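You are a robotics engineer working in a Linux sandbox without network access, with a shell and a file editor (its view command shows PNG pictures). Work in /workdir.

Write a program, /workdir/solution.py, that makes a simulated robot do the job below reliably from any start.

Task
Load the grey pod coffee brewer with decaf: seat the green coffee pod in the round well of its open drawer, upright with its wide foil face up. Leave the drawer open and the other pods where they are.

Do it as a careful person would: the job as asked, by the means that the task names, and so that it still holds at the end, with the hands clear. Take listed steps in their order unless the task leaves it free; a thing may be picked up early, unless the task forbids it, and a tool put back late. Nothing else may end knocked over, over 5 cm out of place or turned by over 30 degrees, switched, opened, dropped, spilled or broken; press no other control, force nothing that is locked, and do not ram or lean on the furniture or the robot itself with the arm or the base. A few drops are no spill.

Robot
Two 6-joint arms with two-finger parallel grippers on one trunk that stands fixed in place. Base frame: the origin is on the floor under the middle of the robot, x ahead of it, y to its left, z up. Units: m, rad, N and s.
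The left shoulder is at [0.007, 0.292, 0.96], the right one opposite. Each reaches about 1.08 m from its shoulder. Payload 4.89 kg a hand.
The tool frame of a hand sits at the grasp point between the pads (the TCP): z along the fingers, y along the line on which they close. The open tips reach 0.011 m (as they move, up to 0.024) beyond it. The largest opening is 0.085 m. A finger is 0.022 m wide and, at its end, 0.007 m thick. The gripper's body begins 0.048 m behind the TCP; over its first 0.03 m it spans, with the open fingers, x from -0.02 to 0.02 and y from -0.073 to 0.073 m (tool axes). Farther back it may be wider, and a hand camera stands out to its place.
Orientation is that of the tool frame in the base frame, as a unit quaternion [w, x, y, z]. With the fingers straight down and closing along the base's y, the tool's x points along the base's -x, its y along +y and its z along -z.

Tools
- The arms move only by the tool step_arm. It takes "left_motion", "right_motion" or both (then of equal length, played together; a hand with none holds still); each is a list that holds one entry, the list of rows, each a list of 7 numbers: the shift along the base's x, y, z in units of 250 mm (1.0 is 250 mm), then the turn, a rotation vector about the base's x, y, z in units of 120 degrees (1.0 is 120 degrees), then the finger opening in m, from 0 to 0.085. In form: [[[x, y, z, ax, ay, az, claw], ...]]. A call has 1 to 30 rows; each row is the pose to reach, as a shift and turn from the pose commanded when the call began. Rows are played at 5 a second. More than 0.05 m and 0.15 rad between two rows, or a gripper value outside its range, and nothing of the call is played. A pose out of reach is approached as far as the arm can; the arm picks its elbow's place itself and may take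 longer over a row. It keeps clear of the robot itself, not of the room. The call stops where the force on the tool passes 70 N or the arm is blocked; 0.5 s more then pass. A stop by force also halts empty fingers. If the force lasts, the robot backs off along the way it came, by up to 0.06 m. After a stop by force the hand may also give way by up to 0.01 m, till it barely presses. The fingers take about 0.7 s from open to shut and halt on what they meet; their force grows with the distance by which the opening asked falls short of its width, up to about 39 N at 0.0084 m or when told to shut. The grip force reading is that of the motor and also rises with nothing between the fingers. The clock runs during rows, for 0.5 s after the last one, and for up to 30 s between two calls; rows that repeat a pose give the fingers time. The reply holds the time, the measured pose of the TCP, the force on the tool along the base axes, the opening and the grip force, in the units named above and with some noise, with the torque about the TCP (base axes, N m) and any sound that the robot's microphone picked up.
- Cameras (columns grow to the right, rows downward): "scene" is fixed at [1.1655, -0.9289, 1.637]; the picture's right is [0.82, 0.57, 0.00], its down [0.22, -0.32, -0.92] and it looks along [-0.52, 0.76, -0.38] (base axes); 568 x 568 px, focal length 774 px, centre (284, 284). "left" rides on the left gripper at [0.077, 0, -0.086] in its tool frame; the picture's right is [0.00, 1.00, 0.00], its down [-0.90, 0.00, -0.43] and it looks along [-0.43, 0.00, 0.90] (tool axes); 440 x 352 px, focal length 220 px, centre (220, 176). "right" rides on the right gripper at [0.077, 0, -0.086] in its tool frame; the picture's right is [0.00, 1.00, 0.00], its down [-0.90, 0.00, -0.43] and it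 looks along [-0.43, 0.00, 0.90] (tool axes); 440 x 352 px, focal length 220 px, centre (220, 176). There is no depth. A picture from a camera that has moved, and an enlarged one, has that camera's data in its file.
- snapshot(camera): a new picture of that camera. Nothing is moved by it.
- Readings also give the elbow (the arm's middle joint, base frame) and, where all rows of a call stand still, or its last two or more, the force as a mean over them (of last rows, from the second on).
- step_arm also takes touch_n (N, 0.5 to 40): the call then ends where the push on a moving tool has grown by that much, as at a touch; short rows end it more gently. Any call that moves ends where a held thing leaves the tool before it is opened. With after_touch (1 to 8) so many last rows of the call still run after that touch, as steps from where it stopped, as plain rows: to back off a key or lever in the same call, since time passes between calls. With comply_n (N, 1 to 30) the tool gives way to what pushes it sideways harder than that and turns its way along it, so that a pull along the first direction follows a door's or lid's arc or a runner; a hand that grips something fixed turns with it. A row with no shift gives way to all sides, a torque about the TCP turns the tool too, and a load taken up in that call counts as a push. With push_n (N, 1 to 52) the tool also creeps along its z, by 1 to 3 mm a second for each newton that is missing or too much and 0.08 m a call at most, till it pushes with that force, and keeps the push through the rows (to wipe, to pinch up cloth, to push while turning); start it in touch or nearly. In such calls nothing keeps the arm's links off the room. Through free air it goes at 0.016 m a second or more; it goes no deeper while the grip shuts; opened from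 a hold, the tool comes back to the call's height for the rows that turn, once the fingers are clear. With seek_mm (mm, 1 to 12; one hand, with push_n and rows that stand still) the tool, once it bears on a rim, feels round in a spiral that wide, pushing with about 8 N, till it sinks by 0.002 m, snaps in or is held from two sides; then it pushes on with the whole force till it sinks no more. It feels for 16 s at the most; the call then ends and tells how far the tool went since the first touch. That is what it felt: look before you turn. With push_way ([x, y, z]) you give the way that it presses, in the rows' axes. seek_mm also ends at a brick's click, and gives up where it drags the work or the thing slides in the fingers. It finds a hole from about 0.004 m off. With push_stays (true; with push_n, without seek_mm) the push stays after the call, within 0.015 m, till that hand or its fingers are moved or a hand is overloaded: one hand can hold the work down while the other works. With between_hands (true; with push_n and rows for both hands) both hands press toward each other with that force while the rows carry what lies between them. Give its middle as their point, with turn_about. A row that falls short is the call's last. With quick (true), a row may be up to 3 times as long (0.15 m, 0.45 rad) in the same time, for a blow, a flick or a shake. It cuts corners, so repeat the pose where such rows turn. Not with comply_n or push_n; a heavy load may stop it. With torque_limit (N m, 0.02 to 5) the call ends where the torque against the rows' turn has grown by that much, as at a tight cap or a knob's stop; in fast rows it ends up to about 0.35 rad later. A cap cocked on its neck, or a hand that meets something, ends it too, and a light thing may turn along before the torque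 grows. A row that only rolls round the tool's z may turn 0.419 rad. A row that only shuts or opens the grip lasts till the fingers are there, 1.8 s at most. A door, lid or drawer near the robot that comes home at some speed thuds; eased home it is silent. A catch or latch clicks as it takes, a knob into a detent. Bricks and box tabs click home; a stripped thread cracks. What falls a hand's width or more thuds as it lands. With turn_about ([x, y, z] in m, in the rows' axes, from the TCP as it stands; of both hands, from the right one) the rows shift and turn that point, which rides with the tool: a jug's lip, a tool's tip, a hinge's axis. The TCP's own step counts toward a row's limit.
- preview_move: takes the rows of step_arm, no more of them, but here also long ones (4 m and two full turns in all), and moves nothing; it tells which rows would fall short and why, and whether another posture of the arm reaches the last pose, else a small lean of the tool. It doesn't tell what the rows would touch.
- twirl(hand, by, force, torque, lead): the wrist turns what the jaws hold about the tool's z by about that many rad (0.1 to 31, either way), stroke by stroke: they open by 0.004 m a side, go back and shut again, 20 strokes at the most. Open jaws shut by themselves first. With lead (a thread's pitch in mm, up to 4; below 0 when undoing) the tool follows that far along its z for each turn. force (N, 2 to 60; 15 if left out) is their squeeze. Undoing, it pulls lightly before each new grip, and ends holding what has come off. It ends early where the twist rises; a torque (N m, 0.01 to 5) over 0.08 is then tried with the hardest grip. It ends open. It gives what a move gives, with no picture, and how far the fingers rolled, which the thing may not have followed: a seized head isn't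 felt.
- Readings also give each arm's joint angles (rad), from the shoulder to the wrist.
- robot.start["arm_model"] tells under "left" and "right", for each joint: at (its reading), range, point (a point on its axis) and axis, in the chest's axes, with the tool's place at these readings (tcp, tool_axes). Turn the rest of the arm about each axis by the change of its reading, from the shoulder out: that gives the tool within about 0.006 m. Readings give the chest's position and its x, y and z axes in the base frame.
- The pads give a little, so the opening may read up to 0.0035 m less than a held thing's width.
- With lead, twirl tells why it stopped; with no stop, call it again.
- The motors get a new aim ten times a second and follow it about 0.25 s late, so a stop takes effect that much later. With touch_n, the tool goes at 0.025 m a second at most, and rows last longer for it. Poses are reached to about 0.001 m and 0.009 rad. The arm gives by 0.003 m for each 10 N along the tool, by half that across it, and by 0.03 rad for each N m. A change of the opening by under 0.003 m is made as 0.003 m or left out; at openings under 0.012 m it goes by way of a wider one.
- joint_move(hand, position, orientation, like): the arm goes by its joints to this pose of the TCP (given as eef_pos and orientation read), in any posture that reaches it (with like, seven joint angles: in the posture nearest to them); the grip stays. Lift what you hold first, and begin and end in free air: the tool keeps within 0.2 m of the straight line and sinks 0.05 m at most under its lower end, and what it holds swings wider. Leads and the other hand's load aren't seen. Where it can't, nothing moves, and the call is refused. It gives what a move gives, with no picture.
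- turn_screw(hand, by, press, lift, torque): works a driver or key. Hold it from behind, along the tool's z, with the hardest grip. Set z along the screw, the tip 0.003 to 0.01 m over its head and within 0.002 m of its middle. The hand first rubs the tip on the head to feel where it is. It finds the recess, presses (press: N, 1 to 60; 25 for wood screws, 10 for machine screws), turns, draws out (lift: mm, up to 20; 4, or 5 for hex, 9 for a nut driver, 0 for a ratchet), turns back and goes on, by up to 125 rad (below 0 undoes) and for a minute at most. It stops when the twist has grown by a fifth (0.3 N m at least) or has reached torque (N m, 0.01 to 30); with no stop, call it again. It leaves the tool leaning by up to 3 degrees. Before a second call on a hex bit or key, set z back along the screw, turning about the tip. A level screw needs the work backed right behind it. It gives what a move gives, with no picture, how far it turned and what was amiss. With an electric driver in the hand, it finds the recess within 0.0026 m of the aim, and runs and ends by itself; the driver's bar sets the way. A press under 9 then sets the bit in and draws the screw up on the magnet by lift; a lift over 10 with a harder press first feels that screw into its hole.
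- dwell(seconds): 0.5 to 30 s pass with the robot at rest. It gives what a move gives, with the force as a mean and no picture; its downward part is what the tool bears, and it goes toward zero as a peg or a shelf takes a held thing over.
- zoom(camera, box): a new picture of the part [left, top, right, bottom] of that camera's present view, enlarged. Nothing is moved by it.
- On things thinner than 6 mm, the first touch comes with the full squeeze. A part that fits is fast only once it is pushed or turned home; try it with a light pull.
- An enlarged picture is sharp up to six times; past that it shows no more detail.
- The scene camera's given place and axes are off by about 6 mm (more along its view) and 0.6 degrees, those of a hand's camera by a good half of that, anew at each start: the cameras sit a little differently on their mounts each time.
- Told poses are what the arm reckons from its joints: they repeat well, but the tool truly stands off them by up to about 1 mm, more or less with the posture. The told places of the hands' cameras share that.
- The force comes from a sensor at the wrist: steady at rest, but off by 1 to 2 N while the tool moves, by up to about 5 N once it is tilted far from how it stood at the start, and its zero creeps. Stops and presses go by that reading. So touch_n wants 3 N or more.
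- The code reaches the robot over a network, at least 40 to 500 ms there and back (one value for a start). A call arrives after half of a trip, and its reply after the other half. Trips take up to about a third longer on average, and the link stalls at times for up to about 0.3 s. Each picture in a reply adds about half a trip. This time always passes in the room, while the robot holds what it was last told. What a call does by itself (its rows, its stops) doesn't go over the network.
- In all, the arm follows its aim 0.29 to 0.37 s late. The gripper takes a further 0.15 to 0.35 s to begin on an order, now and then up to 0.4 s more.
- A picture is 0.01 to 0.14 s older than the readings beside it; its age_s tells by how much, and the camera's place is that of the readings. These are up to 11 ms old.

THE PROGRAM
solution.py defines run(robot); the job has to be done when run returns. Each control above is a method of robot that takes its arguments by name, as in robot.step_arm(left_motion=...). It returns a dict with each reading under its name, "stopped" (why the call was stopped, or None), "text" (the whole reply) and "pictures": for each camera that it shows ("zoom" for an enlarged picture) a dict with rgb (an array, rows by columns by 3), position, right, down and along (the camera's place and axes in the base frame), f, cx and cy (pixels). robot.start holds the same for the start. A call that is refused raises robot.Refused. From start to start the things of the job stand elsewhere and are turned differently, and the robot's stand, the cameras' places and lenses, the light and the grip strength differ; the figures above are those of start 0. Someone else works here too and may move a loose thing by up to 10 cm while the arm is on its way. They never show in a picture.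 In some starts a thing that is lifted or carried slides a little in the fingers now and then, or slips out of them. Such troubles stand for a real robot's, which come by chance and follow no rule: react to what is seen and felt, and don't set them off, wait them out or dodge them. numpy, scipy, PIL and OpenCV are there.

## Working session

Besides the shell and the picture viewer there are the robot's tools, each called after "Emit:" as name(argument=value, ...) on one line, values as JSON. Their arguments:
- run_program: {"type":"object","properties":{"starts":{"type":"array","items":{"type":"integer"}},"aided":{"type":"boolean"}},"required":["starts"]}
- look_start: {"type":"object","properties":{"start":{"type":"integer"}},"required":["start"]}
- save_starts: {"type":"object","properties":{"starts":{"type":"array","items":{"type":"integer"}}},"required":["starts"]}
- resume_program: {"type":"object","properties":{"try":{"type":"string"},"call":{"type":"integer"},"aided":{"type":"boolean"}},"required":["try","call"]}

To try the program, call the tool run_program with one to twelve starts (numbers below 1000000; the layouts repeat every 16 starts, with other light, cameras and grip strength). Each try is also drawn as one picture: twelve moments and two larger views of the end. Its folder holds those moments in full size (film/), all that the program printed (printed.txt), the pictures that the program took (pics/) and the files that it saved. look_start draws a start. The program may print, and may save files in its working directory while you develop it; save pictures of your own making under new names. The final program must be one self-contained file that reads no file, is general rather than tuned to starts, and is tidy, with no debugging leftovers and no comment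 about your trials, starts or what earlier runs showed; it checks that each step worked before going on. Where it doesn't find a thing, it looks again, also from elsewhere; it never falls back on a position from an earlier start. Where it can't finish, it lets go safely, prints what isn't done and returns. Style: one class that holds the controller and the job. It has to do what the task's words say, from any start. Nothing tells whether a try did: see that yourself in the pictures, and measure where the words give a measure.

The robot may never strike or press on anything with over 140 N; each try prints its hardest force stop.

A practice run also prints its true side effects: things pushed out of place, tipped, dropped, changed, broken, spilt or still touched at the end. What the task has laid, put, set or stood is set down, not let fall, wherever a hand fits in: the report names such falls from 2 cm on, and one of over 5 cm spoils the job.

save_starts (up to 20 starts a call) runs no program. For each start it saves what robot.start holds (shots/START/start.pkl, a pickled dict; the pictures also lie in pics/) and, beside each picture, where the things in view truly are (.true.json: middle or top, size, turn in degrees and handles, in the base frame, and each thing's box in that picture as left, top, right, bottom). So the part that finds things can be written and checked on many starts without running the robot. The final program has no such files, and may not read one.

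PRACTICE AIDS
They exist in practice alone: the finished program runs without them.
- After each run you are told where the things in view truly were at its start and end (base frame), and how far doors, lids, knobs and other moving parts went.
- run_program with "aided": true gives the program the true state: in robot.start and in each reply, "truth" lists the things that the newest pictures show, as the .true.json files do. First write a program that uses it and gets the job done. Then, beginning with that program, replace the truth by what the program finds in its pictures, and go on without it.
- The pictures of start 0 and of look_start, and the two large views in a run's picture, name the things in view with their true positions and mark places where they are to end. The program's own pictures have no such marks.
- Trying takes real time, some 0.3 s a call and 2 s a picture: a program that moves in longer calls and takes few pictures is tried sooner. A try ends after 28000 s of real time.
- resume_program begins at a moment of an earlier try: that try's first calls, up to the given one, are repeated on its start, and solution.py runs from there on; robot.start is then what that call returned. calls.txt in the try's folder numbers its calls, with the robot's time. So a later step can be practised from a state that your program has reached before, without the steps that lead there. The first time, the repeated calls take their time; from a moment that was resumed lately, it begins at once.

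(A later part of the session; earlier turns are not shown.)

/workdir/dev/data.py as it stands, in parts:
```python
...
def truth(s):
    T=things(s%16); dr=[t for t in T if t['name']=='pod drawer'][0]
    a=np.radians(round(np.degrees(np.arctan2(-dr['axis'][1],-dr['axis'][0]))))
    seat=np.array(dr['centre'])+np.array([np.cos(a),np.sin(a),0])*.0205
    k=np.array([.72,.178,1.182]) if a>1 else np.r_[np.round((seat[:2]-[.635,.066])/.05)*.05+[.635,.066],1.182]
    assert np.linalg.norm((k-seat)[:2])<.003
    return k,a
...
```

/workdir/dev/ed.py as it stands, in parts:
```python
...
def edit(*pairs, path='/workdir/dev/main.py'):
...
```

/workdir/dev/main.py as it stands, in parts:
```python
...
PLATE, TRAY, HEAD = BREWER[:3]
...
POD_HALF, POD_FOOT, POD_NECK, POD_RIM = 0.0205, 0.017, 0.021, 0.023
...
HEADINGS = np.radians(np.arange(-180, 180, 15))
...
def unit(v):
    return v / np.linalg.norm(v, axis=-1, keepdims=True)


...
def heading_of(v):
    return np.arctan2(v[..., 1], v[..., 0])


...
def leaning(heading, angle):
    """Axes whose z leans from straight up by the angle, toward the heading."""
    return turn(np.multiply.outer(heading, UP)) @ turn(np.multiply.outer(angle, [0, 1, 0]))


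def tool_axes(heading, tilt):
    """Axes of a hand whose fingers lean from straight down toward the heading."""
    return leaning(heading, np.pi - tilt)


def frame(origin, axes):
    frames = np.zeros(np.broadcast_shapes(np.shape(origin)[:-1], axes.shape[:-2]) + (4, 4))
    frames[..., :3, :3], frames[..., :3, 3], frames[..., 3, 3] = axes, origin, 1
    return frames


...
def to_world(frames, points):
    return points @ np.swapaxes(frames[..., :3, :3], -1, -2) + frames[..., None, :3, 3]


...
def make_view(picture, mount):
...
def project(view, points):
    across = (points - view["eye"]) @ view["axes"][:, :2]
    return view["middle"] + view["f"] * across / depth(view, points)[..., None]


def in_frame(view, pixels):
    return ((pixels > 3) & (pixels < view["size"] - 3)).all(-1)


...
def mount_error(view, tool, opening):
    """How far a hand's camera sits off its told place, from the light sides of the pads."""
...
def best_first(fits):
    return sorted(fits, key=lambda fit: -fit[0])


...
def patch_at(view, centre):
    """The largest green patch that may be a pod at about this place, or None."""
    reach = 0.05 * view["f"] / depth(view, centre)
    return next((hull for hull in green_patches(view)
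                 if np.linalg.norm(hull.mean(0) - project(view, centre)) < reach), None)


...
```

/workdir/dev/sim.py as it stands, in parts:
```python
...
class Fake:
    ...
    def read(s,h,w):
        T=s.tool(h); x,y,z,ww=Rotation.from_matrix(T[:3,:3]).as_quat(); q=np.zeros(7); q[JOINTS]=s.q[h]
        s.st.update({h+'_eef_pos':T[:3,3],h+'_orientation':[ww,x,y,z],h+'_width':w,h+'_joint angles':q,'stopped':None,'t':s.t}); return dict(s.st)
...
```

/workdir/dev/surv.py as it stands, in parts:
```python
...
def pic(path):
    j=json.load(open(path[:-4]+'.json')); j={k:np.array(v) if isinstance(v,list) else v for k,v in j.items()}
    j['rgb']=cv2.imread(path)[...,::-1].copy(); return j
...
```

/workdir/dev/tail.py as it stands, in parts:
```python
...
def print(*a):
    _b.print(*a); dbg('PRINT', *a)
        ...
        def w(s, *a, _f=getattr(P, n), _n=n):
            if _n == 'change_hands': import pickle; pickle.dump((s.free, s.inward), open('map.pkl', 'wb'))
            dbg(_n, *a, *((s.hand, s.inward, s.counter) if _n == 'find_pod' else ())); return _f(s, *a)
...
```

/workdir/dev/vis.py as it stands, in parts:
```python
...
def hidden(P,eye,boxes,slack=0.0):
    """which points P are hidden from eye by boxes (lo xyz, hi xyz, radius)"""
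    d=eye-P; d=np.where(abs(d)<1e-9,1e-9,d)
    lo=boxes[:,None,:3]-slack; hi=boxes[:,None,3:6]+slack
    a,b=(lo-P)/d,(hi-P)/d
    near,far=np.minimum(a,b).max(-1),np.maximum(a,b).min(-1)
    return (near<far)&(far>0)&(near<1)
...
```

```bash
cd /workdir; ls runs/018_start46 runs/018_start40; ls runs/018_start46/pics | head -80; grep -n "DROP\|RES\|fit_pod" runs/018_start46/log.txt | cut -c1-220 | head -50; cat dev/surv.py | head -40
```

```text
runs/018_start40:
calls.txt
film
film.png
log.txt
map.pkl
pics
printed.txt
solution.py

runs/018_start46:
calls.txt
film
film.png
log.txt
map.pkl
pics
printed.txt
solution.py
000_left.json
000_left.png
000_right.json
000_right.png
000_scene.json
000_scene.png
002_left.json
002_left.png
005_right.json
005_right.png
006_scene.json
006_scene.png
009_left.json
009_left.png
011_scene.json
011_scene.png
013_left.json
013_left.png
016_left.json
016_left.png
018_left.json
018_left.png
021_left.json
021_left.png
023_left.json
023_left.png
026_left.json
026_left.png
028_left.json
028_left.png
033_left.json
033_left.png
035_left.json
035_left.png
040_left.json
040_left.png
041_scene.json
041_scene.png
043_left.json
043_left.png
046_left.json
046_left.png
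047_left.json
047_left.png
048_scene.json
048_scene.png
050_left.json
050_left.png
052_left.json
052_left.png
054_left.json
054_left.png
055_scene.json
055_scene.png
057_left.json
057_left.png
059_left.json
059_left.png
060_left.json
060_left.png
062_scene.json
062_scene.png
064_left.json
064_left.png
066_left.json
066_left.png
067_left.json
067_left.png
069_scene.json
069_scene.png
071_left.json
071_left.png
073_left.json
073_left.png
074_left.json
074_left.png
076_scene.json
076_scene.png
078_left.json
078_left.png
12:[19.6 cpu 3.9]   fit_pod 2 [0.483 0.023 0.94 ] z:(hd -57 pol 1) xz -0.01 0.79 pic 7 TRUE [0.482, 0.024, 0.94] tilt 0
13:[19.6 cpu 3.9] RES at [ 203.  -41. -239.] [0. 0. 1.]
16:[22.6 cpu 5.0]   fit_pod 1 [0.483 0.024 0.94 ] z:(hd -78 pol 1) xz -0.00 0.78 pic 8 TRUE [0.482, 0.024, 0.94] tilt 0
18:[25.8 cpu 5.1]   fit_pod 1 [0.484 0.024 0.94 ] z:(hd 28 pol 0) xz -0.00 0.81 pic 9 TRUE [0.482, 0.024, 0.94] tilt 0
20:[28.9 cpu 5.1]   fit_pod 1 [0.483 0.024 0.94 ] z:(hd 172 pol 0) xz 0.01 0.82 pic 10 TRUE [0.482, 0.024, 0.94] tilt 0
22:[31.8 cpu 5.2]   fit_pod 1 [0.483 0.025 0.94 ] z:(hd 135 pol 1) xz 0.01 0.7 pic 11 TRUE [0.482, 0.024, 0.941] tilt 0
25:[33.6 cpu 5.3]   fit_pod 1 [0.483 0.025 1.004] z:(hd 78 pol 1) xz -0.00 0.72 pic 12 TRUE [0.482, 0.024, 1.005] tilt 0
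29:[40.9 cpu 5.8]   fit_pod 1 [0.685 0.066 1.269] z:(hd -101 pol 0) xz 0.00 0.71 pic 13 TRUE [0.684, 0.065, 1.27] tilt 0
32:[43.3 cpu 6.0]   fit_pod 1 [0.686 0.066 1.234] z:(hd 32 pol 1) xz -0.01 0.64 pic 14 TRUE [0.686, 0.065, 1.234] tilt 0
36:[47.0 cpu 6.2] RES 
37:DROP [21.  1. 59.]
42:[54.6 cpu 6.8]   fit_pod 2 None 0.45 pic 18 TRUE [0.679, 0.068, 1.202] tilt 82
43:[54.6 cpu 7.2]   fit_pod 2 None 0.48 pic 18 TRUE [0.679, 0.068, 1.202] tilt 82
47:[60.7 cpu 7.8]   fit_pod 2 None 0.45 pic 22 TRUE [0.679, 0.068, 1.202] tilt 82
48:[60.7 cpu 8.2]   fit_pod 2 [0.679 0.072 1.21 ] z:(hd 29 pol 81) xz -0.98 0.56 pic 22 TRUE [0.679, 0.068, 1.202] tilt 82
49:[60.7 cpu 8.2] RES at [ 5. -8. 29.] [-1.  -0.1  0.1]
56:[67.9 cpu 9.7]   fit_pod 2 None 0.42 pic 26 TRUE [0.679, 0.068, 1.202] tilt 82
57:[67.9 cpu 10.1]   fit_pod 2 [0.678 0.072 1.202] z:(hd 26 pol 84) xz -0.99 0.52 pic 26 TRUE [0.679, 0.068, 1.202] tilt 82
58:[67.9 cpu 10.1] RES at [ 6. -8. 21.] [-1.  -0.   0.1]
65:[75.0 cpu 11.7]   fit_pod 2 None 0.42 pic 30 TRUE [0.679, 0.068, 1.202] tilt 82
66:[75.0 cpu 12.2]   fit_pod 2 [0.678 0.072 1.203] z:(hd 25 pol 84) xz -0.99 0.53 pic 30 TRUE [0.679, 0.068, 1.202] tilt 82
67:[75.0 cpu 12.2] RES at [ 6. -8. 22.] [-1.  -0.   0.1]
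74:[82.5 cpu 13.8]   fit_pod 2 None 0.44 pic 34 TRUE [0.679, 0.068, 1.202] tilt 82
75:[82.5 cpu 14.3]   fit_pod 2 [0.678 0.072 1.202] z:(hd 25 pol 83) xz -0.99 0.51 pic 34 TRUE [0.679, 0.068, 1.202] tilt 82
76:[82.5 cpu 14.3] RES at [ 5. -8. 21.] [-1.  -0.   0.1]
83:[89.6 cpu 15.9]   fit_pod 2 None 0.44 pic 38 TRUE [0.679, 0.068, 1.202] tilt 82
84:[89.6 cpu 16.4]   fit_pod 2 [0.677 0.072 1.204] z:(hd 26 pol 85) xz -1.00 0.52 pic 38 TRUE [0.679, 0.068, 1.202] tilt 82
85:[89.6 cpu 16.4] RES at [ 6. -9. 23.] [-1.  -0.   0.1]
92:[97.2 cpu 18.0]   fit_pod 2 None 0.42 pic 42 TRUE [0.679, 0.068, 1.202] tilt 82
93:[97.2 cpu 18.5]   fit_pod 2 None 0.48 pic 42 TRUE [0.679, 0.068, 1.202] tilt 82
97:[103.6 cpu 19.1]   fit_pod 2 None 0.4 pic 46 TRUE [0.679, 0.068, 1.202] tilt 82
98:[103.6 cpu 19.6]   fit_pod 2 [0.678 0.07  1.203] z:(hd 27 pol 85) xz -1.00 0.51 pic 46 TRUE [0.679, 0.068, 1.202] tilt 82
99:[103.6 cpu 19.6] RES at [ 6. -7. 22.] [-1.  -0.1  0.1]
106:[110.9 cpu 21.2]   fit_pod 2 None 0.43 pic 50 TRUE [0.679, 0.068, 1.202] tilt 82
107:[110.9 cpu 21.6]   fit_pod 2 [0.678 0.072 1.202] z:(hd 25 pol 83) xz -0.99 0.51 pic 50 TRUE [0.679, 0.068, 1.202] tilt 82
108:[110.9 cpu 21.6] RES at [ 6. -8. 21.] [-1.  -0.   0.1]
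115:[118.2 cpu 23.1]   fit_pod 2 None 0.4 pic 54 TRUE [0.679, 0.068, 1.202] tilt 82
116:[118.2 cpu 23.5]   fit_pod 2 [0.677 0.073 1.204] z:(hd 25 pol 84) xz -0.99 0.52 pic 54 TRUE [0.679, 0.068, 1.202] tilt 82
117:[118.2 cpu 23.5] RES at [ 6. -9. 23.] [-1.  -0.   0.1]
124:[124.8 cpu 24.7]   fit_pod 2 None 0.43 pic 58 TRUE [0.679, 0.068, 1.202] tilt 82
125:[124.8 cpu 25.2]   fit_pod 2 [0.678 0.072 1.202] z:(hd 26 pol 83) xz -0.99 0.52 pic 58 TRUE [0.679, 0.068, 1.202] tilt 82
126:[124.8 cpu 25.2] RES at [ 6. -8. 21.] [-1.  -0.   0.1]
133:[132.1 cpu 26.7]   fit_pod 2 None 0.44 pic 62 TRUE [0.679, 0.068, 1.202] tilt 82
134:[132.1 cpu 27.1]   fit_pod 2 [0.679 0.069 1.202] z:(hd 25 pol 84) xz -0.99 0.51 pic 62 TRUE [0.679, 0.068, 1.202] tilt 82
135:[132.1 cpu 27.1] RES at [ 6. -5. 21.] [-1.  -0.   0.1]
142:[139.1 cpu 28.6]   fit_pod 2 None 0.44 pic 66 TRUE [0.679, 0.068, 1.202] tilt 82
143:[139.1 cpu 29.1]   fit_pod 2 [0.678 0.072 1.202] z:(hd 26 pol 84) xz -0.99 0.52 pic 66 TRUE [0.679, 0.068, 1.202] tilt 82
144:[139.1 cpu 29.1] RES at [ 6. -8. 21.] [-1.  -0.   0.1]
151:[146.4 cpu 30.6]   fit_pod 2 None 0.41 pic 70 TRUE [0.679, 0.068, 1.202] tilt 82
152:[146.4 cpu 30.9]   fit_pod 2 [0.679 0.069 1.202] z:(hd 25 pol 85) xz -1.00 0.51 pic 70 TRUE [0.679, 0.068, 1.202] tilt 82
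import sys,glob,json,pickle,numpy as np,cv2
sys.path.insert(0,'/workdir/dev')
import main as M
from data import truth
def pic(path):
    j=json.load(open(path[:-4]+'.json')); j={k:np.array(v) if isinstance(v,list) else v for k,v in j.items()}
    j['rgb']=cv2.imread(path)[...,::-1].copy(); return j
def survey_views(d):
    s=int(d.split('start')[-1]); st=pickle.load(open(f'/workdir/shots/{s%16}/start.pkl','rb'))
    mounts={}; views=[]
    for h in ('left','right'):
        p=pic(f'{d}/pics/000_{h}.png'); ax=np.array([p['right'],p['down'],p['along']]).T
        T=np.array([[0,1,0],[-.9,0,-.43],[-.43,0,.9]]).T; T/=np.linalg.norm(T,axis=0)
        R=M.tool_axes(0,0); tool=M.frame(p['position']-R@M.CAMERA,R)
        mounts[h]=M.mount_error(M.make_view(p,np.zeros(3)),tool,0.0852); views.append(M.make_view(p,mounts[h]))
    views+=[M.make_view(pic(sorted(glob.glob(f'{d}/pics/*_left.png'))[1]),mounts['left']),M.make_view(pic(sorted(glob.glob(f'{d}/pics/*_right.png'))[1]),mounts['right'])]
    return s,views
if __name__=='__main__':
    for d in sorted(glob.glob('/workdir/runs/'+sys.argv[1])):
        s,views=survey_views(d); seat,hd=truth(s)
        share,b=M.find_brewer(views[-2:])
        ls=M.light_spots
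        M.light_spots=lambda v:np.array([p for p in ls(v) if np.linalg.norm(p-seat)>0.13])
        s2,b2=M.find_brewer(views[-2:]); M.light_spots=ls
        print(s,round(share,2),np.round((b[:3,3]-seat)*1e3),'| false',round(s2,2),np.round((b2[:3,3]-seat)*1e3))
        free,lines=M.map_counter(views,0.92,seat+0.15*b[:3,0])
        pickle.dump((free,lines),open(f'/workdir/dev/map{s%16}.pkl','wb'))
```

```bash
cd /workdir; grep -n "DROP\|RES\|fit_pod" runs/018_start40/log.txt | cut -c1-220 | head -50; head -60 runs/018_start46/calls.txt | cut -c1-150; ls dev
```

```text
10:[14.5 cpu 3.6]   fit_pod 2 [ 0.705 -0.187  0.942] z:(hd -62 pol 1) xz -0.01 0.77 pic 7 TRUE [0.705, -0.187, 0.94] tilt 0
11:[14.5 cpu 3.6] RES at [ 341.  128. -242.] [-0.  0.  1.]
14:[20.4 cpu 5.9]   fit_pod 1 [ 0.705 -0.189  0.941] z:(hd 122 pol 1) xz -0.01 0.76 pic 8 TRUE [0.705, -0.187, 0.94] tilt 0
16:[23.2 cpu 6.0]   fit_pod 1 [ 0.705 -0.188  0.941] z:(hd 128 pol 1) xz -0.00 0.79 pic 9 TRUE [0.705, -0.187, 0.94] tilt 0
18:[25.8 cpu 6.0]   fit_pod 1 [ 0.707 -0.19   0.94 ] z:(hd 132 pol 2) xz -0.00 0.82 pic 10 TRUE [0.705, -0.187, 0.94] tilt 0
20:[28.5 cpu 6.1]   fit_pod 1 [ 0.706 -0.19   0.94 ] z:(hd 134 pol 2) xz -0.00 0.81 pic 11 TRUE [0.704, -0.188, 0.941] tilt 0
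23:[30.0 cpu 6.2]   fit_pod 1 [ 0.706 -0.19   1.004] z:(hd 134 pol 2) xz -0.00 0.72 pic 12 TRUE [0.705, -0.188, 1.005] tilt 0
27:[39.7 cpu 6.8]   fit_pod 1 [0.714 0.177 1.269] z:(hd 152 pol 1) xz -0.01 0.75 pic 13 TRUE [0.713, 0.174, 1.27] tilt 2
30:[41.9 cpu 7.0]   fit_pod 1 [0.723 0.188 1.234] z:(hd 83 pol 4) xz -0.02 0.58 pic 14 TRUE [0.72, 0.175, 1.233] tilt 2
34:[45.3 cpu 7.1] RES 
35:DROP [ 9. -9. 37.]
41:[54.8 cpu 7.9]   fit_pod 2 None 0.37 pic 22 TRUE [0.719, 0.174, 1.211] tilt 123
42:[54.8 cpu 8.3]   fit_pod 2 None 0.45 pic 22 TRUE [0.719, 0.174, 1.211] tilt 123
55:[83.3 cpu 10.5]   fit_pod 2 None 0.36 pic 36 TRUE [0.719, 0.174, 1.211] tilt 123
56:[83.3 cpu 11.0]   fit_pod 2 [0.719 0.175 1.212] z:(hd 81 pol 121) xz -0.85 0.51 pic 36 TRUE [0.719, 0.174, 1.211] tilt 123
57:[83.3 cpu 11.0] RES at [ 4.  0. 27.] [-0.8 -0.2 -0.5]
64:[91.0 cpu 13.7]   fit_pod 2 None 0.36 pic 40 TRUE [0.719, 0.174, 1.211] tilt 123
65:[91.0 cpu 14.2]   fit_pod 2 [0.719 0.175 1.212] z:(hd 82 pol 122) xz -0.85 0.52 pic 40 TRUE [0.719, 0.174, 1.211] tilt 123
66:[91.0 cpu 14.2] RES at [ 5.  0. 27.] [-0.8 -0.2 -0.5]
73:[98.5 cpu 16.9]   fit_pod 2 None 0.38 pic 44 TRUE [0.719, 0.174, 1.211] tilt 123
74:[98.5 cpu 17.3]   fit_pod 2 None 0.44 pic 44 TRUE [0.719, 0.174, 1.211] tilt 123
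78:[104.1 cpu 17.9]   fit_pod 2 None 0.38 pic 48 TRUE [0.719, 0.174, 1.211] tilt 123
79:[104.1 cpu 18.4]   fit_pod 2 [0.719 0.175 1.212] z:(hd 83 pol 121) xz -0.86 0.51 pic 48 TRUE [0.719, 0.174, 1.211] tilt 123
80:[104.1 cpu 18.4] RES at [ 4.  0. 27.] [-0.8 -0.2 -0.5]
87:[111.6 cpu 21.1]   fit_pod 2 None 0.4 pic 52 TRUE [0.719, 0.174, 1.211] tilt 123
88:[111.6 cpu 21.5]   fit_pod 2 [0.706 0.172 1.221] z:(hd 45 pol 124) xz -0.83 0.51 pic 52 TRUE [0.719, 0.174, 1.211] tilt 123
89:[111.6 cpu 21.5] RES at [ 11. -11.  37.] [-0.8  0.3 -0.6]
96:[118.7 cpu 23.9]   fit_pod 2 None 0.38 pic 56 TRUE [0.719, 0.174, 1.211] tilt 123
97:[118.7 cpu 24.3]   fit_pod 2 [0.719 0.175 1.213] z:(hd 82 pol 121) xz -0.86 0.54 pic 56 TRUE [0.719, 0.174, 1.211] tilt 123
98:[118.7 cpu 24.3] RES at [ 5. -0. 28.] [-0.8 -0.2 -0.5]
105:[126.0 cpu 26.9]   fit_pod 2 None 0.39 pic 60 TRUE [0.719, 0.174, 1.211] tilt 123
106:[126.0 cpu 27.3]   fit_pod 2 None 0.47 pic 60 TRUE [0.719, 0.174, 1.211] tilt 123
110:[131.6 cpu 27.9]   fit_pod 2 None 0.41 pic 64 TRUE [0.719, 0.174, 1.211] tilt 123
111:[131.6 cpu 28.3]   fit_pod 2 [0.719 0.175 1.212] z:(hd 81 pol 121) xz -0.86 0.53 pic 64 TRUE [0.719, 0.174, 1.211] tilt 123
112:[131.6 cpu 28.3] RES at [ 4.  0. 27.] [-0.8 -0.2 -0.5]
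119:[138.6 cpu 30.7]   fit_pod 2 None 0.37 pic 68 TRUE [0.719, 0.174, 1.211] tilt 123
120:[138.6 cpu 31.1]   fit_pod 2 None 0.48 pic 68 TRUE [0.719, 0.174, 1.211] tilt 123
124:[144.0 cpu 31.6]   fit_pod 2 None 0.39 pic 72 TRUE [0.719, 0.174, 1.211] tilt 123
125:[144.0 cpu 32.1]   fit_pod 2 [0.719 0.175 1.213] z:(hd 80 pol 122) xz -0.85 0.54 pic 72 TRUE [0.719, 0.174, 1.211] tilt 123
126:[144.0 cpu 32.1] RES at [ 5.  0. 28.] [-0.8 -0.2 -0.5]
133:[151.1 cpu 34.5]   fit_pod 2 None 0.41 pic 76 TRUE [0.719, 0.174, 1.211] tilt 123
134:[151.1 cpu 34.9]   fit_pod 2 None 0.43 pic 76 TRUE [0.719, 0.174, 1.211] tilt 123
138:[156.6 cpu 35.5]   fit_pod 2 None 0.39 pic 80 TRUE [0.719, 0.174, 1.211] tilt 123
139:[156.6 cpu 35.9]   fit_pod 2 [0.706 0.172 1.222] z:(hd 45 pol 124) xz -0.83 0.51 pic 80 TRUE [0.719, 0.174, 1.211] tilt 123
140:[156.6 cpu 35.9] RES at [ 11. -11.  37.] [-0.8  0.3 -0.6]
147:[163.8 cpu 38.4]   fit_pod 2 None 0.4 pic 84 TRUE [0.719, 0.174, 1.211] tilt 123
148:[163.8 cpu 38.7]   fit_pod 2 [0.718 0.174 1.213] z:(hd 83 pol 121) xz -0.85 0.51 pic 84 TRUE [0.719, 0.174, 1.211] tilt 123
149:[163.8 cpu 38.7] RES at [ 5. -0. 28.] [-0.8 -0.2 -0.5]
156:[170.8 cpu 41.1]   fit_pod 2 None 0.38 pic 88 TRUE [0.719, 0.174, 1.211] tilt 123
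157:[170.8 cpu 41.5]   fit_pod 2 None 0.47 pic 88 TRUE [0.719, 0.174, 1.211] tilt 123
1 2.5 s step_arm
2 2.7 s snapshot
3 5.1 s step_arm
4 5.3 s snapshot
5 7.1 s snapshot
6 9.6 s step_arm
7 12.0 s step_arm
8 12.2 s snapshot
9 12.6 s snapshot
10 17.0 s step_arm
11 17.2 s snapshot
12 19.6 s step_arm
13 19.8 s snapshot
14 22.6 s step_arm
15 23.0 s snapshot
16 25.8 s step_arm
17 26.1 s snapshot
18 28.9 s step_arm
19 29.1 s snapshot
20 31.8 s step_arm
21 32.0 s snapshot
22 33.6 s step_arm
23 33.8 s snapshot
24 35.9 s step_arm
25 38.6 s step_arm
26 40.9 s step_arm
27 41.1 s snapshot
28 43.3 s step_arm
29 43.5 s snapshot
30 45.4 s step_arm
31 47.0 s step_arm
32 48.8 s dwell
33 49.0 s snapshot
34 49.4 s snapshot
35 51.8 s step_arm
36 52.0 s snapshot
37 54.6 s step_arm
38 54.8 s snapshot
39 55.7 s snapshot
40 56.0 s snapshot
41 58.1 s step_arm
42 58.3 s snapshot
43 60.7 s step_arm
44 61.1 s snapshot
45 62.9 s snapshot
46 63.3 s snapshot
47 65.3 s step_arm
48 65.5 s snapshot
49 67.9 s step_arm
50 68.1 s snapshot
51 69.9 s snapshot
52 70.3 s snapshot
53 72.8 s step_arm
54 73.0 s snapshot
55 75.0 s step_arm
56 75.2 s snapshot
57 77.4 s snapshot
58 77.7 s snapshot
59 79.8 s step_arm
60 80.0 s snapshot
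aided1.py
aided2.py
base.py
cal.pkl
calib_brewer.py
calib_pod.py
data.py
ed.py
kin.py
lg.py
lib0.py
main.py
main_v1.py
map0.pkl
map1.pkl
map10.pkl
map11.pkl
map12.pkl
map13.pkl
map14.pkl
map15.pkl
map2.pkl
map3.pkl
map4.pkl
map5.pkl
map6.pkl
map7.pkl
map8.pkl
map9.pkl
mont.py
mont2.py
one.py
pod.py
podobs.pkl
see.py
sim.py
slide.py
stress.py
stress2.py
stress3.py
stress4.py
surv.py
t0.py
t1.py
t2.py
t3.py
t4.py
t5.py
t_f.py
tail.py
tri.py
two.py
vis.py
```

```bash
cd /workdir; python3 - <<'E'
import cv2,glob,numpy as np
def crop(p,c=None):
    im=cv2.imread(p); 
    return cv2.resize(im[40:240,100:340],None,fx=2.5,fy=2.5,interpolation=cv2.INTER_CUBIC)
f40=sorted(glob.glob('runs/018_start40/pics/*_right.png')+glob.glob('runs/018_start40/pics/*_left.png'),key=lambda p:p.split('/')[-1])
print([f.split('/')[-1] for f in f40])
a=[crop('runs/018_start46/pics/050_left.png'),crop('runs/018_start46/pics/052_left.png')]
b=[crop(f40[-3]),crop(f40[-2])]
cv2.imwrite('dev/v.png',np.vstack([np.hstack(a),np.hstack(b)]))
E
```

```text
['000_left.png', '000_right.png', '002_left.png', '004_right.png', '007_right.png', '010_right.png', '013_right.png', '016_right.png', '018_right.png', '021_right.png', '023_right.png', '025_right.png', '030_right.png', '033_right.png', '037_right.png', '040_right.png', '043_right.png', '046_right.png', '048_right.png', '051_right.png', '054_right.png', '057_right.png', '061_right.png', '064_right.png', '067_right.png', '070_right.png', '072_right.png', '073_right.png', '077_right.png', '079_right.png', '080_right.png', '084_right.png', '086_right.png', '087_right.png', '091_right.png', '093_right.png', '094_right.png', '098_right.png', '100_right.png', '101_right.png', '105_right.png', '107_right.png', '108_right.png', '112_right.png', '114_right.png', '115_right.png',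 '118_right.png', '120_right.png', '121_right.png', '125_right.png', '127_right.png', '128_right.png', '131_right.png', '133_right.png', '134_right.png', '137_right.png', '139_right.png', '140_right.png', '143_right.png', '145_right.png', '146_right.png', '149_right.png', '151_right.png', '152_right.png', '155_right.png', '157_right.png', '158_right.png', '161_right.png', '163_right.png', '164_right.png', '167_right.png', '169_right.png', '170_right.png', '173_right.png', '175_right.png', '177_right.png', '180_right.png', '182_right.png', '184_right.png', '187_right.png', '190_right.png', '193_right.png', '196_right.png', '199_right.png', '202_right.png', '204_right.png', '205_right.png', '208_right.png', '210_right.png', '211_right.png', '214_right.png', '216_right.png', '217_right.png', '220_right.png', '222_right.png', '224_right.png', '227_right.png', '229_right.png', '231_right.png', '234_right.png', '237_right.png', '240_right.png', '243_right.png', '246_right.png', '249_right.png', '251_right.png', '253_left.png', '255_left.png', '258_left.png', '261_left.png', '263_left.png', '264_left.png', '267_left.png', '269_left.png', '270_left.png', '273_left.png', '275_left.png']
```

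View /workdir/dev/v.png

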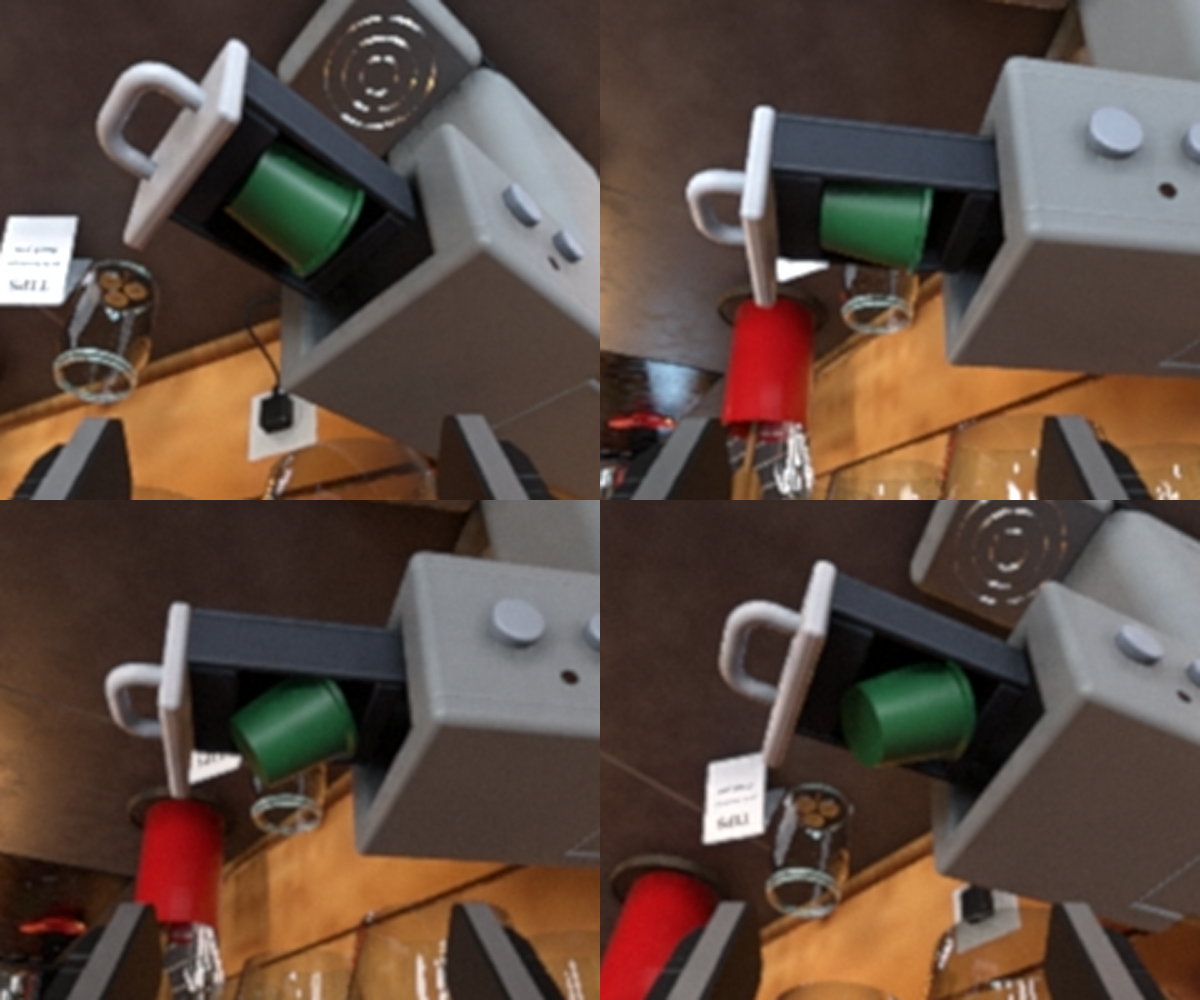

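```bash
cd /workdir; grep -h "left the tool" runs/*/log.txt | sed 's/ q \[.*//' | awk '{print}' | cut -c1-130 | wc -l; for f in runs/*/log.txt; do grep "left the tool" $f | sed "s|^|$(dirname $f | cut -d/ -f2) |" | sed 's/ xz .*//; s/cpu [0-9.]*\]//' ; done | cut -c1-110 | head -120
```

```text
53
008_start2   >> stopped in row 5 (right hand): the held thing left the tool; the commanded pose is now the mea
008_start2 STOP stopped in row 5 (right hand): the held thing left the tool; the commanded pose is now the mea
008_start2 low 28.7 [0.4801, 0.0961, 1.0478] Fz 0.6 w 0.0396 g 0.1 stopped in row 5 (right hand): the held thi
009_start2   >> stopped in row 1 (right hand): the held thing left the tool; the commanded pose is now the mea
009_start2 STOP stopped in row 1 (right hand): the held thing left the tool; the commanded pose is now the mea
009_start2 go 32.6 [0.4864, 0.0496, 1.0481] w 0.0329 g 0.1  the held thing left the tool; [   7.   13. -105.] 
010_start1 [32.6    step r 25 [ 0.428 -0.162  1.102] z:(hd -41 pol 145)
010_start1 [57.2    step r 6 [ 0.576 -0.225  1.006] z:(hd -37 pol 132)
010_start1 [82.0    step r 7 [ 0.552 -0.224  1.028] z:(hd -27 pol 145)
010_start1 [118.3    step r 16 [ 0.471 -0.003  1.311] z:(hd 24 pol 145)
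011_start1 [32.2    step r 25 [ 0.422 -0.158  1.109] z:(hd -41 pol 144)
012_start1 [43.0    step r 6 [ 0.455 -0.13   1.016] z:(hd -27 pol 145)
012_start1 [129.8    step r 3 [ 0.464 -0.135  1.028] z:(hd -27 pol 145)
012_start1 [158.3    step r 4 [ 0.476 -0.102  1.028] z:(hd -41 pol 145)
012_start1 [189.5    step r 3 [ 0.423 -0.059  1.014] z:(hd -41 pol 135)
012_start1 [212.1    step r 6 [ 0.45  -0.045  1.014] z:(hd -12 pol 135)
012_start1 [236.1    step r 7 [ 0.415 -0.044  1.013] z:(hd -42 pol 135)
013_start1 [277.7    step r 7 [ 0.535 -0.127  1.017] z:(hd -12 pol 145)
014_start16 [50.5    step r 7 [0.701 0.128 1.29 ] z:(hd 68 pol 130)
014_start16 [182.2    step r 4 [ 0.766 -0.015  1.013] z:(hd -30 pol 132)
014_start16 [215.4    step r 9 [ 0.743 -0.003  1.01 ] z:(hd -30 pol 124)
014_start23 [61.3    step r 14 [0.479 0.018 1.023] z:(hd 12 pol 146)
015_start27 [34.6    step r 24 [ 0.405 -0.303  1.022] z:(hd -90 pol 145)
015_start27 [54.0    step r 3 [ 0.351 -0.411  1.015] z:(hd 76 pol 163)
015_start27 [79.1    step r 19 [ 0.448 -0.322  1.077] z:(hd 89 pol 136)
015_start27 [102.9    step r 20 [ 0.487 -0.229  1.112] z:(hd 47 pol 157)
015_start27 [153.8    step r 3 [ 0.436 -0.262  1.012] z:(hd 85 pol 148)
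015_start27 [178.3    step r 13 [ 0.493 -0.096  1.037] z:(hd -67 pol 132)
015_start27 [228.3    step r 3 [ 0.451 -0.005  1.012] z:(hd -50 pol 133)
015_start27 [296.2    step r 17 [0.445 0.085 1.03 ] z:(hd 120 pol 145)
015_start27 [361.1    step r 3 [0.414 0.114 1.013] z:(hd -56 pol 140)
015_start27 [383.7    step r 17 [0.418 0.117 1.049] z:(hd -32 pol 173)
015_start38 [35.0    step r 13 [ 0.505 -0.187  1.097] z:(hd -9 pol 145)
015_start42 [40.5    step r 9 [0.499 0.008 1.165] z:(hd 24 pol 145)
015_start42 [106.1    step r 3 [0.434 0.068 1.013] z:(hd -64 pol 133)
016_start27 [39.5    step r 25 [ 0.397 -0.358  1.016] z:(hd -115 pol 113)
016_start42 [59.5    step r 22 [ 0.502 -0.071  1.017] z:(hd -12 pol 153)
016_start42 [87.3    step r 6 [0.422 0.054 1.011] z:(hd -45 pol 140)
016_start42 [195.0    step r 10 [0.438 0.037 1.015] z:(hd -19 pol 154)
016_start42 [220.2    step r 3 [0.558 0.068 1.013] z:(hd 11 pol 132)
016_start42 [360.6    step r 3 [0.438 0.041 1.017] z:(hd -29 pol 158)
016_start42 [462.2    step r 3 [0.425 0.053 1.01 ] z:(hd -47 pol 140)
016_start42 [611.8    step r 8 [0.417 0.033 1.014] z:(hd 14 pol 136)
017_start1 [62.3    step r 2 [ 0.52  -0.058  0.958] z:(hd -11 pol 145)
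017_start1 [64.1    step r 3 [ 0.52  -0.058  1.023] z:(hd -11 pol 145)
017_start2 [36.0    step r 19 [ 0.52  -0.098  1.025] z:(hd 1 pol 145)
017_start38 [551.2    step r 3 [ 0.519 -0.06   1.024] z:(hd 2 pol 145)
017_start42 [189.4    step r 2 [ 0.52  -0.059  0.959] z:(hd 16 pol 145)
017_start42 [191.3    step r 3 [ 0.52  -0.059  0.997] z:(hd 16 pol 145)
017_start42 [324.9    step r 15 [ 0.52  -0.06   1.023] z:(hd 15 pol 145)
017_start42 [351.5    step r 12 [ 0.514 -0.153  1.015] z:(hd 57 pol 153)
017_start42 [628.6    step r 15 [ 0.52  -0.06   1.024] z:(hd 1 pol 145)
017_start42 [692.5    step r 16 [ 0.52  -0.096  1.024] z:(hd 2 pol 145)
```

```bash
cd /workdir; cp dev/main.py dev/main_v2.py; cat dev/ed.py; python3 - <<'E'
import sys; sys.path.insert(0,'dev')
from ed import edit
edit('from functools import partial\n\n','',
'''def match_outline(view, outline, pose, reach):''','''def match_outline(view, outline, pose, reach, floor):''',
'''    seen = in_frame(view, project(view, to_world(pose, points)))
''','''    seen = in_frame(view, project(view, to_world(pose, points))) & (to_world(pose, points)[:, 2] > floor)
''',
'''def fit_outline(views, outline, pose, doubt, reaches):''','''def fit_outline(views, outline, pose, doubt, reaches, floor=0.0):''',
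'''    The doubt tells how far it may shift along and turn about its own axes.
    Gives the share of the outline that was found, and the new pose.
''','''    The doubt tells how far it may shift along and turn about its own axes, and what lies
    under the floor is hidden. Gives the share of the outline that was found, and the new pose.
''',
'match_outline(view, outline, pose, reach) for','match_outline(view, outline, pose, reach, floor) for',
'''def pod_outline(eye, sunk):
    """Points and short tangents on the contours of the pod, less so much of its lower end."""''','''def pod_outline(eye):
    """Points and short tangents on the contours of the pod, as seen from the eye."""''',
'''    seen &= points[:, 2] >= sunk - POD_HALF
''','',
'def fit_pod(views, guesses, shift, lean, sunk=0.0):','def fit_pod(views, guesses, shift, lean, floor=0.0):',
'''    outline = partial(pod_outline, sunk=sunk)
    share, pose = best_first(fit_outline(views, outline, start, doubt, reaches) for start in starts)[0]
''','''    share, pose = best_first(fit_outline(views, pod_outline, start, doubt, reaches, floor) for start in starts)[0]
''',
'0.005, 0.1, TRAY[5])','0.005, 0.1, self.brewer[2, 3] + TRAY[5])')
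E
cat > dev/t6.py <<'E'
import sys,glob,re,numpy as np
sys.path.insert(0,'/workdir/dev')
import main as M
from surv import pic
from data import truth
np.set_printoptions(precision=1,suppress=True,linewidth=200)
def mounts(d):
    out={}
    for h in ('left','right'):
        p=pic(f'{d}/pics/000_{h}.png'); R=M.tool_axes(0,0); tool=M.frame(p['position']-R@M.CAMERA,R)
        out[h]=M.mount_error(M.make_view(p,np.zeros(3)),tool,0.0852)
    return out
fo=M.fit_outline; sh=[]
def f(*a):
    r=fo(*a); sh.append(r); return r
M.fit_outline=f
for s,tr,lo in ((46,[0.679,0.068,1.202],43),(40,[0.719,0.174,1.211],43)):
    d=f'runs/018_start{s}'; mo=mounts(d); seat,hd=truth(s); tr=np.array(tr)
    fs=sorted(glob.glob(d+'/pics/*_left.png')+glob.glob(d+'/pics/*_right.png'))
    vs=[]
    for p in fs:
        n=int(p.split('/')[-1][:3])
        if n<lo: continue
        v=M.make_view(pic(p),mo[p.split('_')[-1][:-4]])
        if abs(np.linalg.norm(v['eye']-tr)-0.25)<0.03 and M.patch_at(v,tr) is not None:
            if all(np.linalg.norm(v['eye']-w['eye'])>0.02 for _,w in vs): vs.append((n,v))
    print(s,[n for n,_ in vs])
    for i in range(len(vs)):
      for j in range(i):
        a,b=vs[i][1],vs[j][1]
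        if M.unit(a['eye']-tr)@M.unit(b['eye']-tr)>np.cos(0.33): continue
        out=[]
        for fl in (0,0.012,0.018,0.0235):
            rests=[(0,M.UPRIGHT),(0,M.OVERTURNED)]+[(h,M.LYING) for h in M.HEADINGS[::4]]
            c=tr+[0.004,-0.003,0]; c[2]=seat[2]+0.0205
            sh.clear(); M.fit_pod([b,a],[M.frame(c,M.leaning(*r)) for r in rests],0.03,0.5,seat[2]+fl if fl else 0)
            q,p=M.best_first(sh)[0]
            out.append(f"{q:.2f} {(p[:3,3]-tr)*1e3} {np.degrees(M.heading_of(p[:3,2])):.0f}/{np.degrees(np.arccos(p[2,2])):.0f}")
        print(vs[j][0],vs[i][0],' | '.join(out))
E
python3 dev/t6.py
```

```text
import sys
def edit(*pairs, path='/workdir/dev/main.py'):
    s=open(path).read()
    for a,b in zip(pairs[::2],pairs[1::2]):
        if isinstance(a,tuple):
            i=s.index(a[0]); j=s.index(a[1],i+1); s=s[:i]+b+s[j:]
        else:
            assert s.count(a)==1,(s.count(a),a); s=s.replace(a,b)
    open(path,'w').write(s)
46 [43, 46, 50, 52, 57, 59]
43 46 0.45 [ 7.1 -0.2  3.7] 45/56 | 0.55 [ 3.2 -2.4 -0.3] 25/84 | 0.69 [ 3.5 -2.9 -0.8] 25/86 | 0.75 [ 3.3 -3.2 -1. ] 24/87
46 50 0.51 [-0.2  4.4 10.5] 39/70 | 0.66 [ 2.4 -2.6 -0.6] 23/87 | 0.70 [ 2.8 -2.5 -0.7] 24/86 | 0.80 [ 2.5 -2.8 -0.8] 23/88
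43 52 0.49 [0.8 1.6 2.1] 30/79 | 0.54 [ 2.6 -1.4  3.1] 28/76 | 0.64 [0.4 1.2 1.6] 29/82 | 0.69 [0.1 1.3 1.6] 29/83
50 52 0.56 [-0.5  3.2  9.4] 30/80 | 0.56 [-0.5  3.1  9.3] 30/81 | 0.60 [-1.  -0.5  3.2] 22/85 | 0.64 [ 2.6 -1.9  0. ] 26/83
52 57 0.47 [ 4.1 -2.5  2.8] 35/64 | 0.60 [ 0.5 -3.3 -1.3] 20/90 | 0.63 [ 0.4 -3.  -1. ] 20/90 | 0.66 [ 1.2 -3.2 -1.3] 21/89
43 59 0.44 [1.3 1.9 1.8] 31/77 | 0.58 [1.1 1.8 1.9] 31/78 | 0.68 [0.8 1.5 1.5] 30/80 | 0.75 [0.7 1.6 1.5] 30/80
50 59 0.51 [0.1 3.8 3.2] 30/76 | 0.57 [0.2 3.8 3.1] 30/76 | 0.68 [0.2 3.1 2.5] 30/78 | 0.73 [-0.1  2.6  1.7] 29/81
57 59 0.42 [-1.4  2.   1.7] 22/83 | 0.60 [ 0.3 -2.5 -0.2] 20/88 | 0.63 [ 0.4 -2.5 -0.2] 20/88 | 0.69 [-1.2  3.6  2. ] 27/82
40 [46, 48, 261, 263, 269]
46 48 0.50 [0.  0.8 0.9] 81/122 | 0.58 [-0.4  0.6  1. ] 81/122 | 0.62 [-0.3  0.7  1. ] 81/122 | 0.67 [-0.2  0.8  0.9] 82/122
48 261 0.51 [-1.2  0.7  1.6] 80/123 | 0.58 [-1.4  0.7  1.8] 77/124 | 0.63 [-1.1  0.7  1.7] 77/123 | 0.66 [-1.   0.7  1.6] 78/123
46 263 0.49 [-4.2  4.1  1.5] -33/112 | 0.63 [-0.8  0.5  0.6] 78/122 | 0.66 [-0.8  0.5  0.6] 79/122 | 0.68 [-0.8  0.5  0.6] 78/122
48 263 0.42 [-5.  -0.2  3.5] 13/126 | 0.46 [-4.8  0.   3.4] 13/125 | 0.47 [-4.6  0.4  3. ] 13/126 | 0.47 [-4.5  0.5  2.8] 13/126
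261 263 0.52 [-1.   0.6  0.7] 79/121 | 0.61 [-0.7  0.5  0.4] 78/122 | 0.65 [-0.1  0.5  0.1] 77/122 | 0.66 [ 0.1  0.5 -0. ] 77/122
46 269 0.54 [-4.8  4.1  1.9] -32/113 | 0.59 [-4.9  4.1  1.8] -34/113 | 0.64 [-1.7  0.2  1.2] 76/121 | 0.64 [-4.5  4.   1.6] -35/113
48 269 0.40 [-3.7  1.3  2.9] 17/126 | 0.48 [-3.8  1.1  2.9] 14/126 | 0.48 [-3.7  1.2  2.8] 15/126 | 0.49 [-3.5  1.3  2.9] 16/126
261 269 0.54 [-2.   0.5  1.8] 78/121 | 0.62 [-1.8  0.5  1.5] 78/121 | 0.64 [-1.1  0.4  1.1] 76/122 | 0.65 [-1.1  0.5  1.2] 77/122
```

```bash
cd /workdir; cat > dev/t7.py <<'E'
import sys,glob,re,numpy as np
sys.path.insert(0,'/workdir/dev')
import main as M
from surv import pic
from data import truth
np.set_printoptions(precision=1,suppress=True,linewidth=200)
def mounts(d):
    out={}
    for h in ('left','right'):
        p=pic(f'{d}/pics/000_{h}.png'); R=M.tool_axes(0,0); tool=M.frame(p['position']-R@M.CAMERA,R)
        out[h]=M.mount_error(M.make_view(p,np.zeros(3)),tool,0.0852)
    return out
fo=M.fit_outline; sh=[]
def f(*a):
    r=fo(*a); sh.append(r); return r
M.fit_outline=f
for d in sorted(glob.glob('runs/01[45]_start*')+glob.glob('runs/019_start*')):
    if 'stands in the well' not in open(d+'/printed.txt').read(): continue
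    s=int(d.split('start')[1]); mo=mounts(d); seat,hd=truth(s); tr=seat+[0,0,0.0205]
    fs=sorted(glob.glob(d+'/pics/*_left.png')+glob.glob(d+'/pics/*_right.png'))[-2:]
    vs=[M.make_view(pic(p),mo[p.split('_')[-1][:-4]]) for p in fs]
    rests=[(0,M.UPRIGHT),(0,M.OVERTURNED)]+[(h,M.LYING) for h in M.HEADINGS[::4]]
    out=[]
    for g,a,b in (([M.frame(tr+[0.002,0.001,0],np.eye(3))],0.005,0.1),([M.frame(tr+[0.002,0.001,0],M.leaning(*r)) for r in rests],0.03,0.5),([M.frame(tr+[0.002,0.001,0],M.leaning(*r)) for r in rests],0.01,0.3)):
        sh.clear(); M.fit_pod(vs,g,a,b,seat[2]+0.0235)
        q,p=M.best_first(sh)[0]
        wrong=max([q for q,p in sh if p[2,2]<0.95]+[0])
        out.append(f"{q:.2f} {(p[:3,3]-tr)*1e3} {np.degrees(np.arccos(p[2,2])):.0f} w{wrong:.2f}")
    print(d,' | '.join(out))
E
python3 dev/t7.py
```

```text
runs/014_start17 0.69 [ 4.8  1.  -1.3] 2 w0.00 | 0.69 [ 4.9  1.1 -1.3] 2 w0.53 | 0.68 [ 4.9  1.  -1.4] 2 w0.52
runs/014_start18 0.76 [ 0.7  3.7 -2.3] 2 w0.00 | 0.76 [ 0.7  3.7 -2.3] 2 w0.45 | 0.76 [ 0.7  3.7 -2.3] 2 w0.45
runs/014_start20 0.72 [ 1.9  0.7 -0.4] 3 w0.00 | 0.72 [ 1.7  0.7 -0.3] 3 w0.47 | 0.72 [ 1.7  0.7 -0.3] 3 w0.48
runs/014_start23 0.76 [2.  1.7 0.1] 3 w0.00 | 0.76 [ 2.1  1.7 -0.1] 3 w0.47 | 0.76 [ 2.1  1.7 -0. ] 3 w0.45
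runs/015_start16 0.73 [-1.2 -0.2 -1. ] 4 w0.00 | 0.73 [-1.4 -0.3 -0.9] 4 w0.55 | 0.73 [-1.3 -0.2 -0.9] 4 w0.53
runs/015_start35 0.70 [ 1.8  2.2 -0.5] 1 w0.00 | 0.70 [ 1.9  2.3 -0.5] 1 w0.49 | 0.70 [ 1.9  2.3 -0.5] 1 w0.50
runs/015_start37 0.73 [ 2.9  1.3 -1.4] 3 w0.00 | 0.73 [ 2.9  1.3 -1.4] 3 w0.52 | 0.74 [ 2.9  1.3 -1.4] 3 w0.52
runs/015_start38 0.75 [ 4.3 -2.9 -0.8] 2 w0.00 | 0.75 [ 4.3 -2.8 -0.8] 2 w0.44 | 0.75 [ 4.3 -2.8 -0.8] 2 w0.46
runs/015_start40 0.75 [-1.1 -0.8  0.3] 3 w0.00 | 0.75 [-1.3 -0.9  0.5] 3 w0.51 | 0.75 [-1.3 -0.9  0.4] 3 w0.50
runs/015_start41 0.68 [ 4.9  3.3 -0.9] 2 w0.00 | 0.64 [ 5.   3.5 -1. ] 3 w0.54 | 0.66 [ 5.   3.4 -1. ] 3 w0.52
runs/015_start42 0.74 [3.5 2.  0.5] 4 w0.00 | 0.73 [3.7 2.  0.4] 4 w0.55 | 0.74 [3.4 2.  0.6] 4 w0.54
runs/015_start44 0.72 [ 2.5  0.8 -1.1] 4 w0.00 | 0.72 [ 2.6  0.9 -1.2] 4 w0.56 | 0.72 [ 2.5  0.9 -1.2] 4 w0.45
runs/015_start45 0.75 [ 3.4  1.5 -0.7] 3 w0.00 | 0.75 [ 3.4  1.6 -0.8] 3 w0.44 | 0.75 [ 3.4  1.5 -0.7] 3 w0.44
runs/015_start46 0.71 [ 2.4 -0.6 -1. ] 2 w0.00 | 0.71 [ 2.4 -0.5 -1. ] 3 w0.45 | 0.70 [ 2.4 -0.5 -1. ] 2 w0.45
runs/015_start47 0.73 [ 1.1  1.5 -2.3] 2 w0.00 | 0.73 [ 1.1  1.6 -2.3] 2 w0.51 | 0.73 [ 1.1  1.6 -2.3] 2 w0.52
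```

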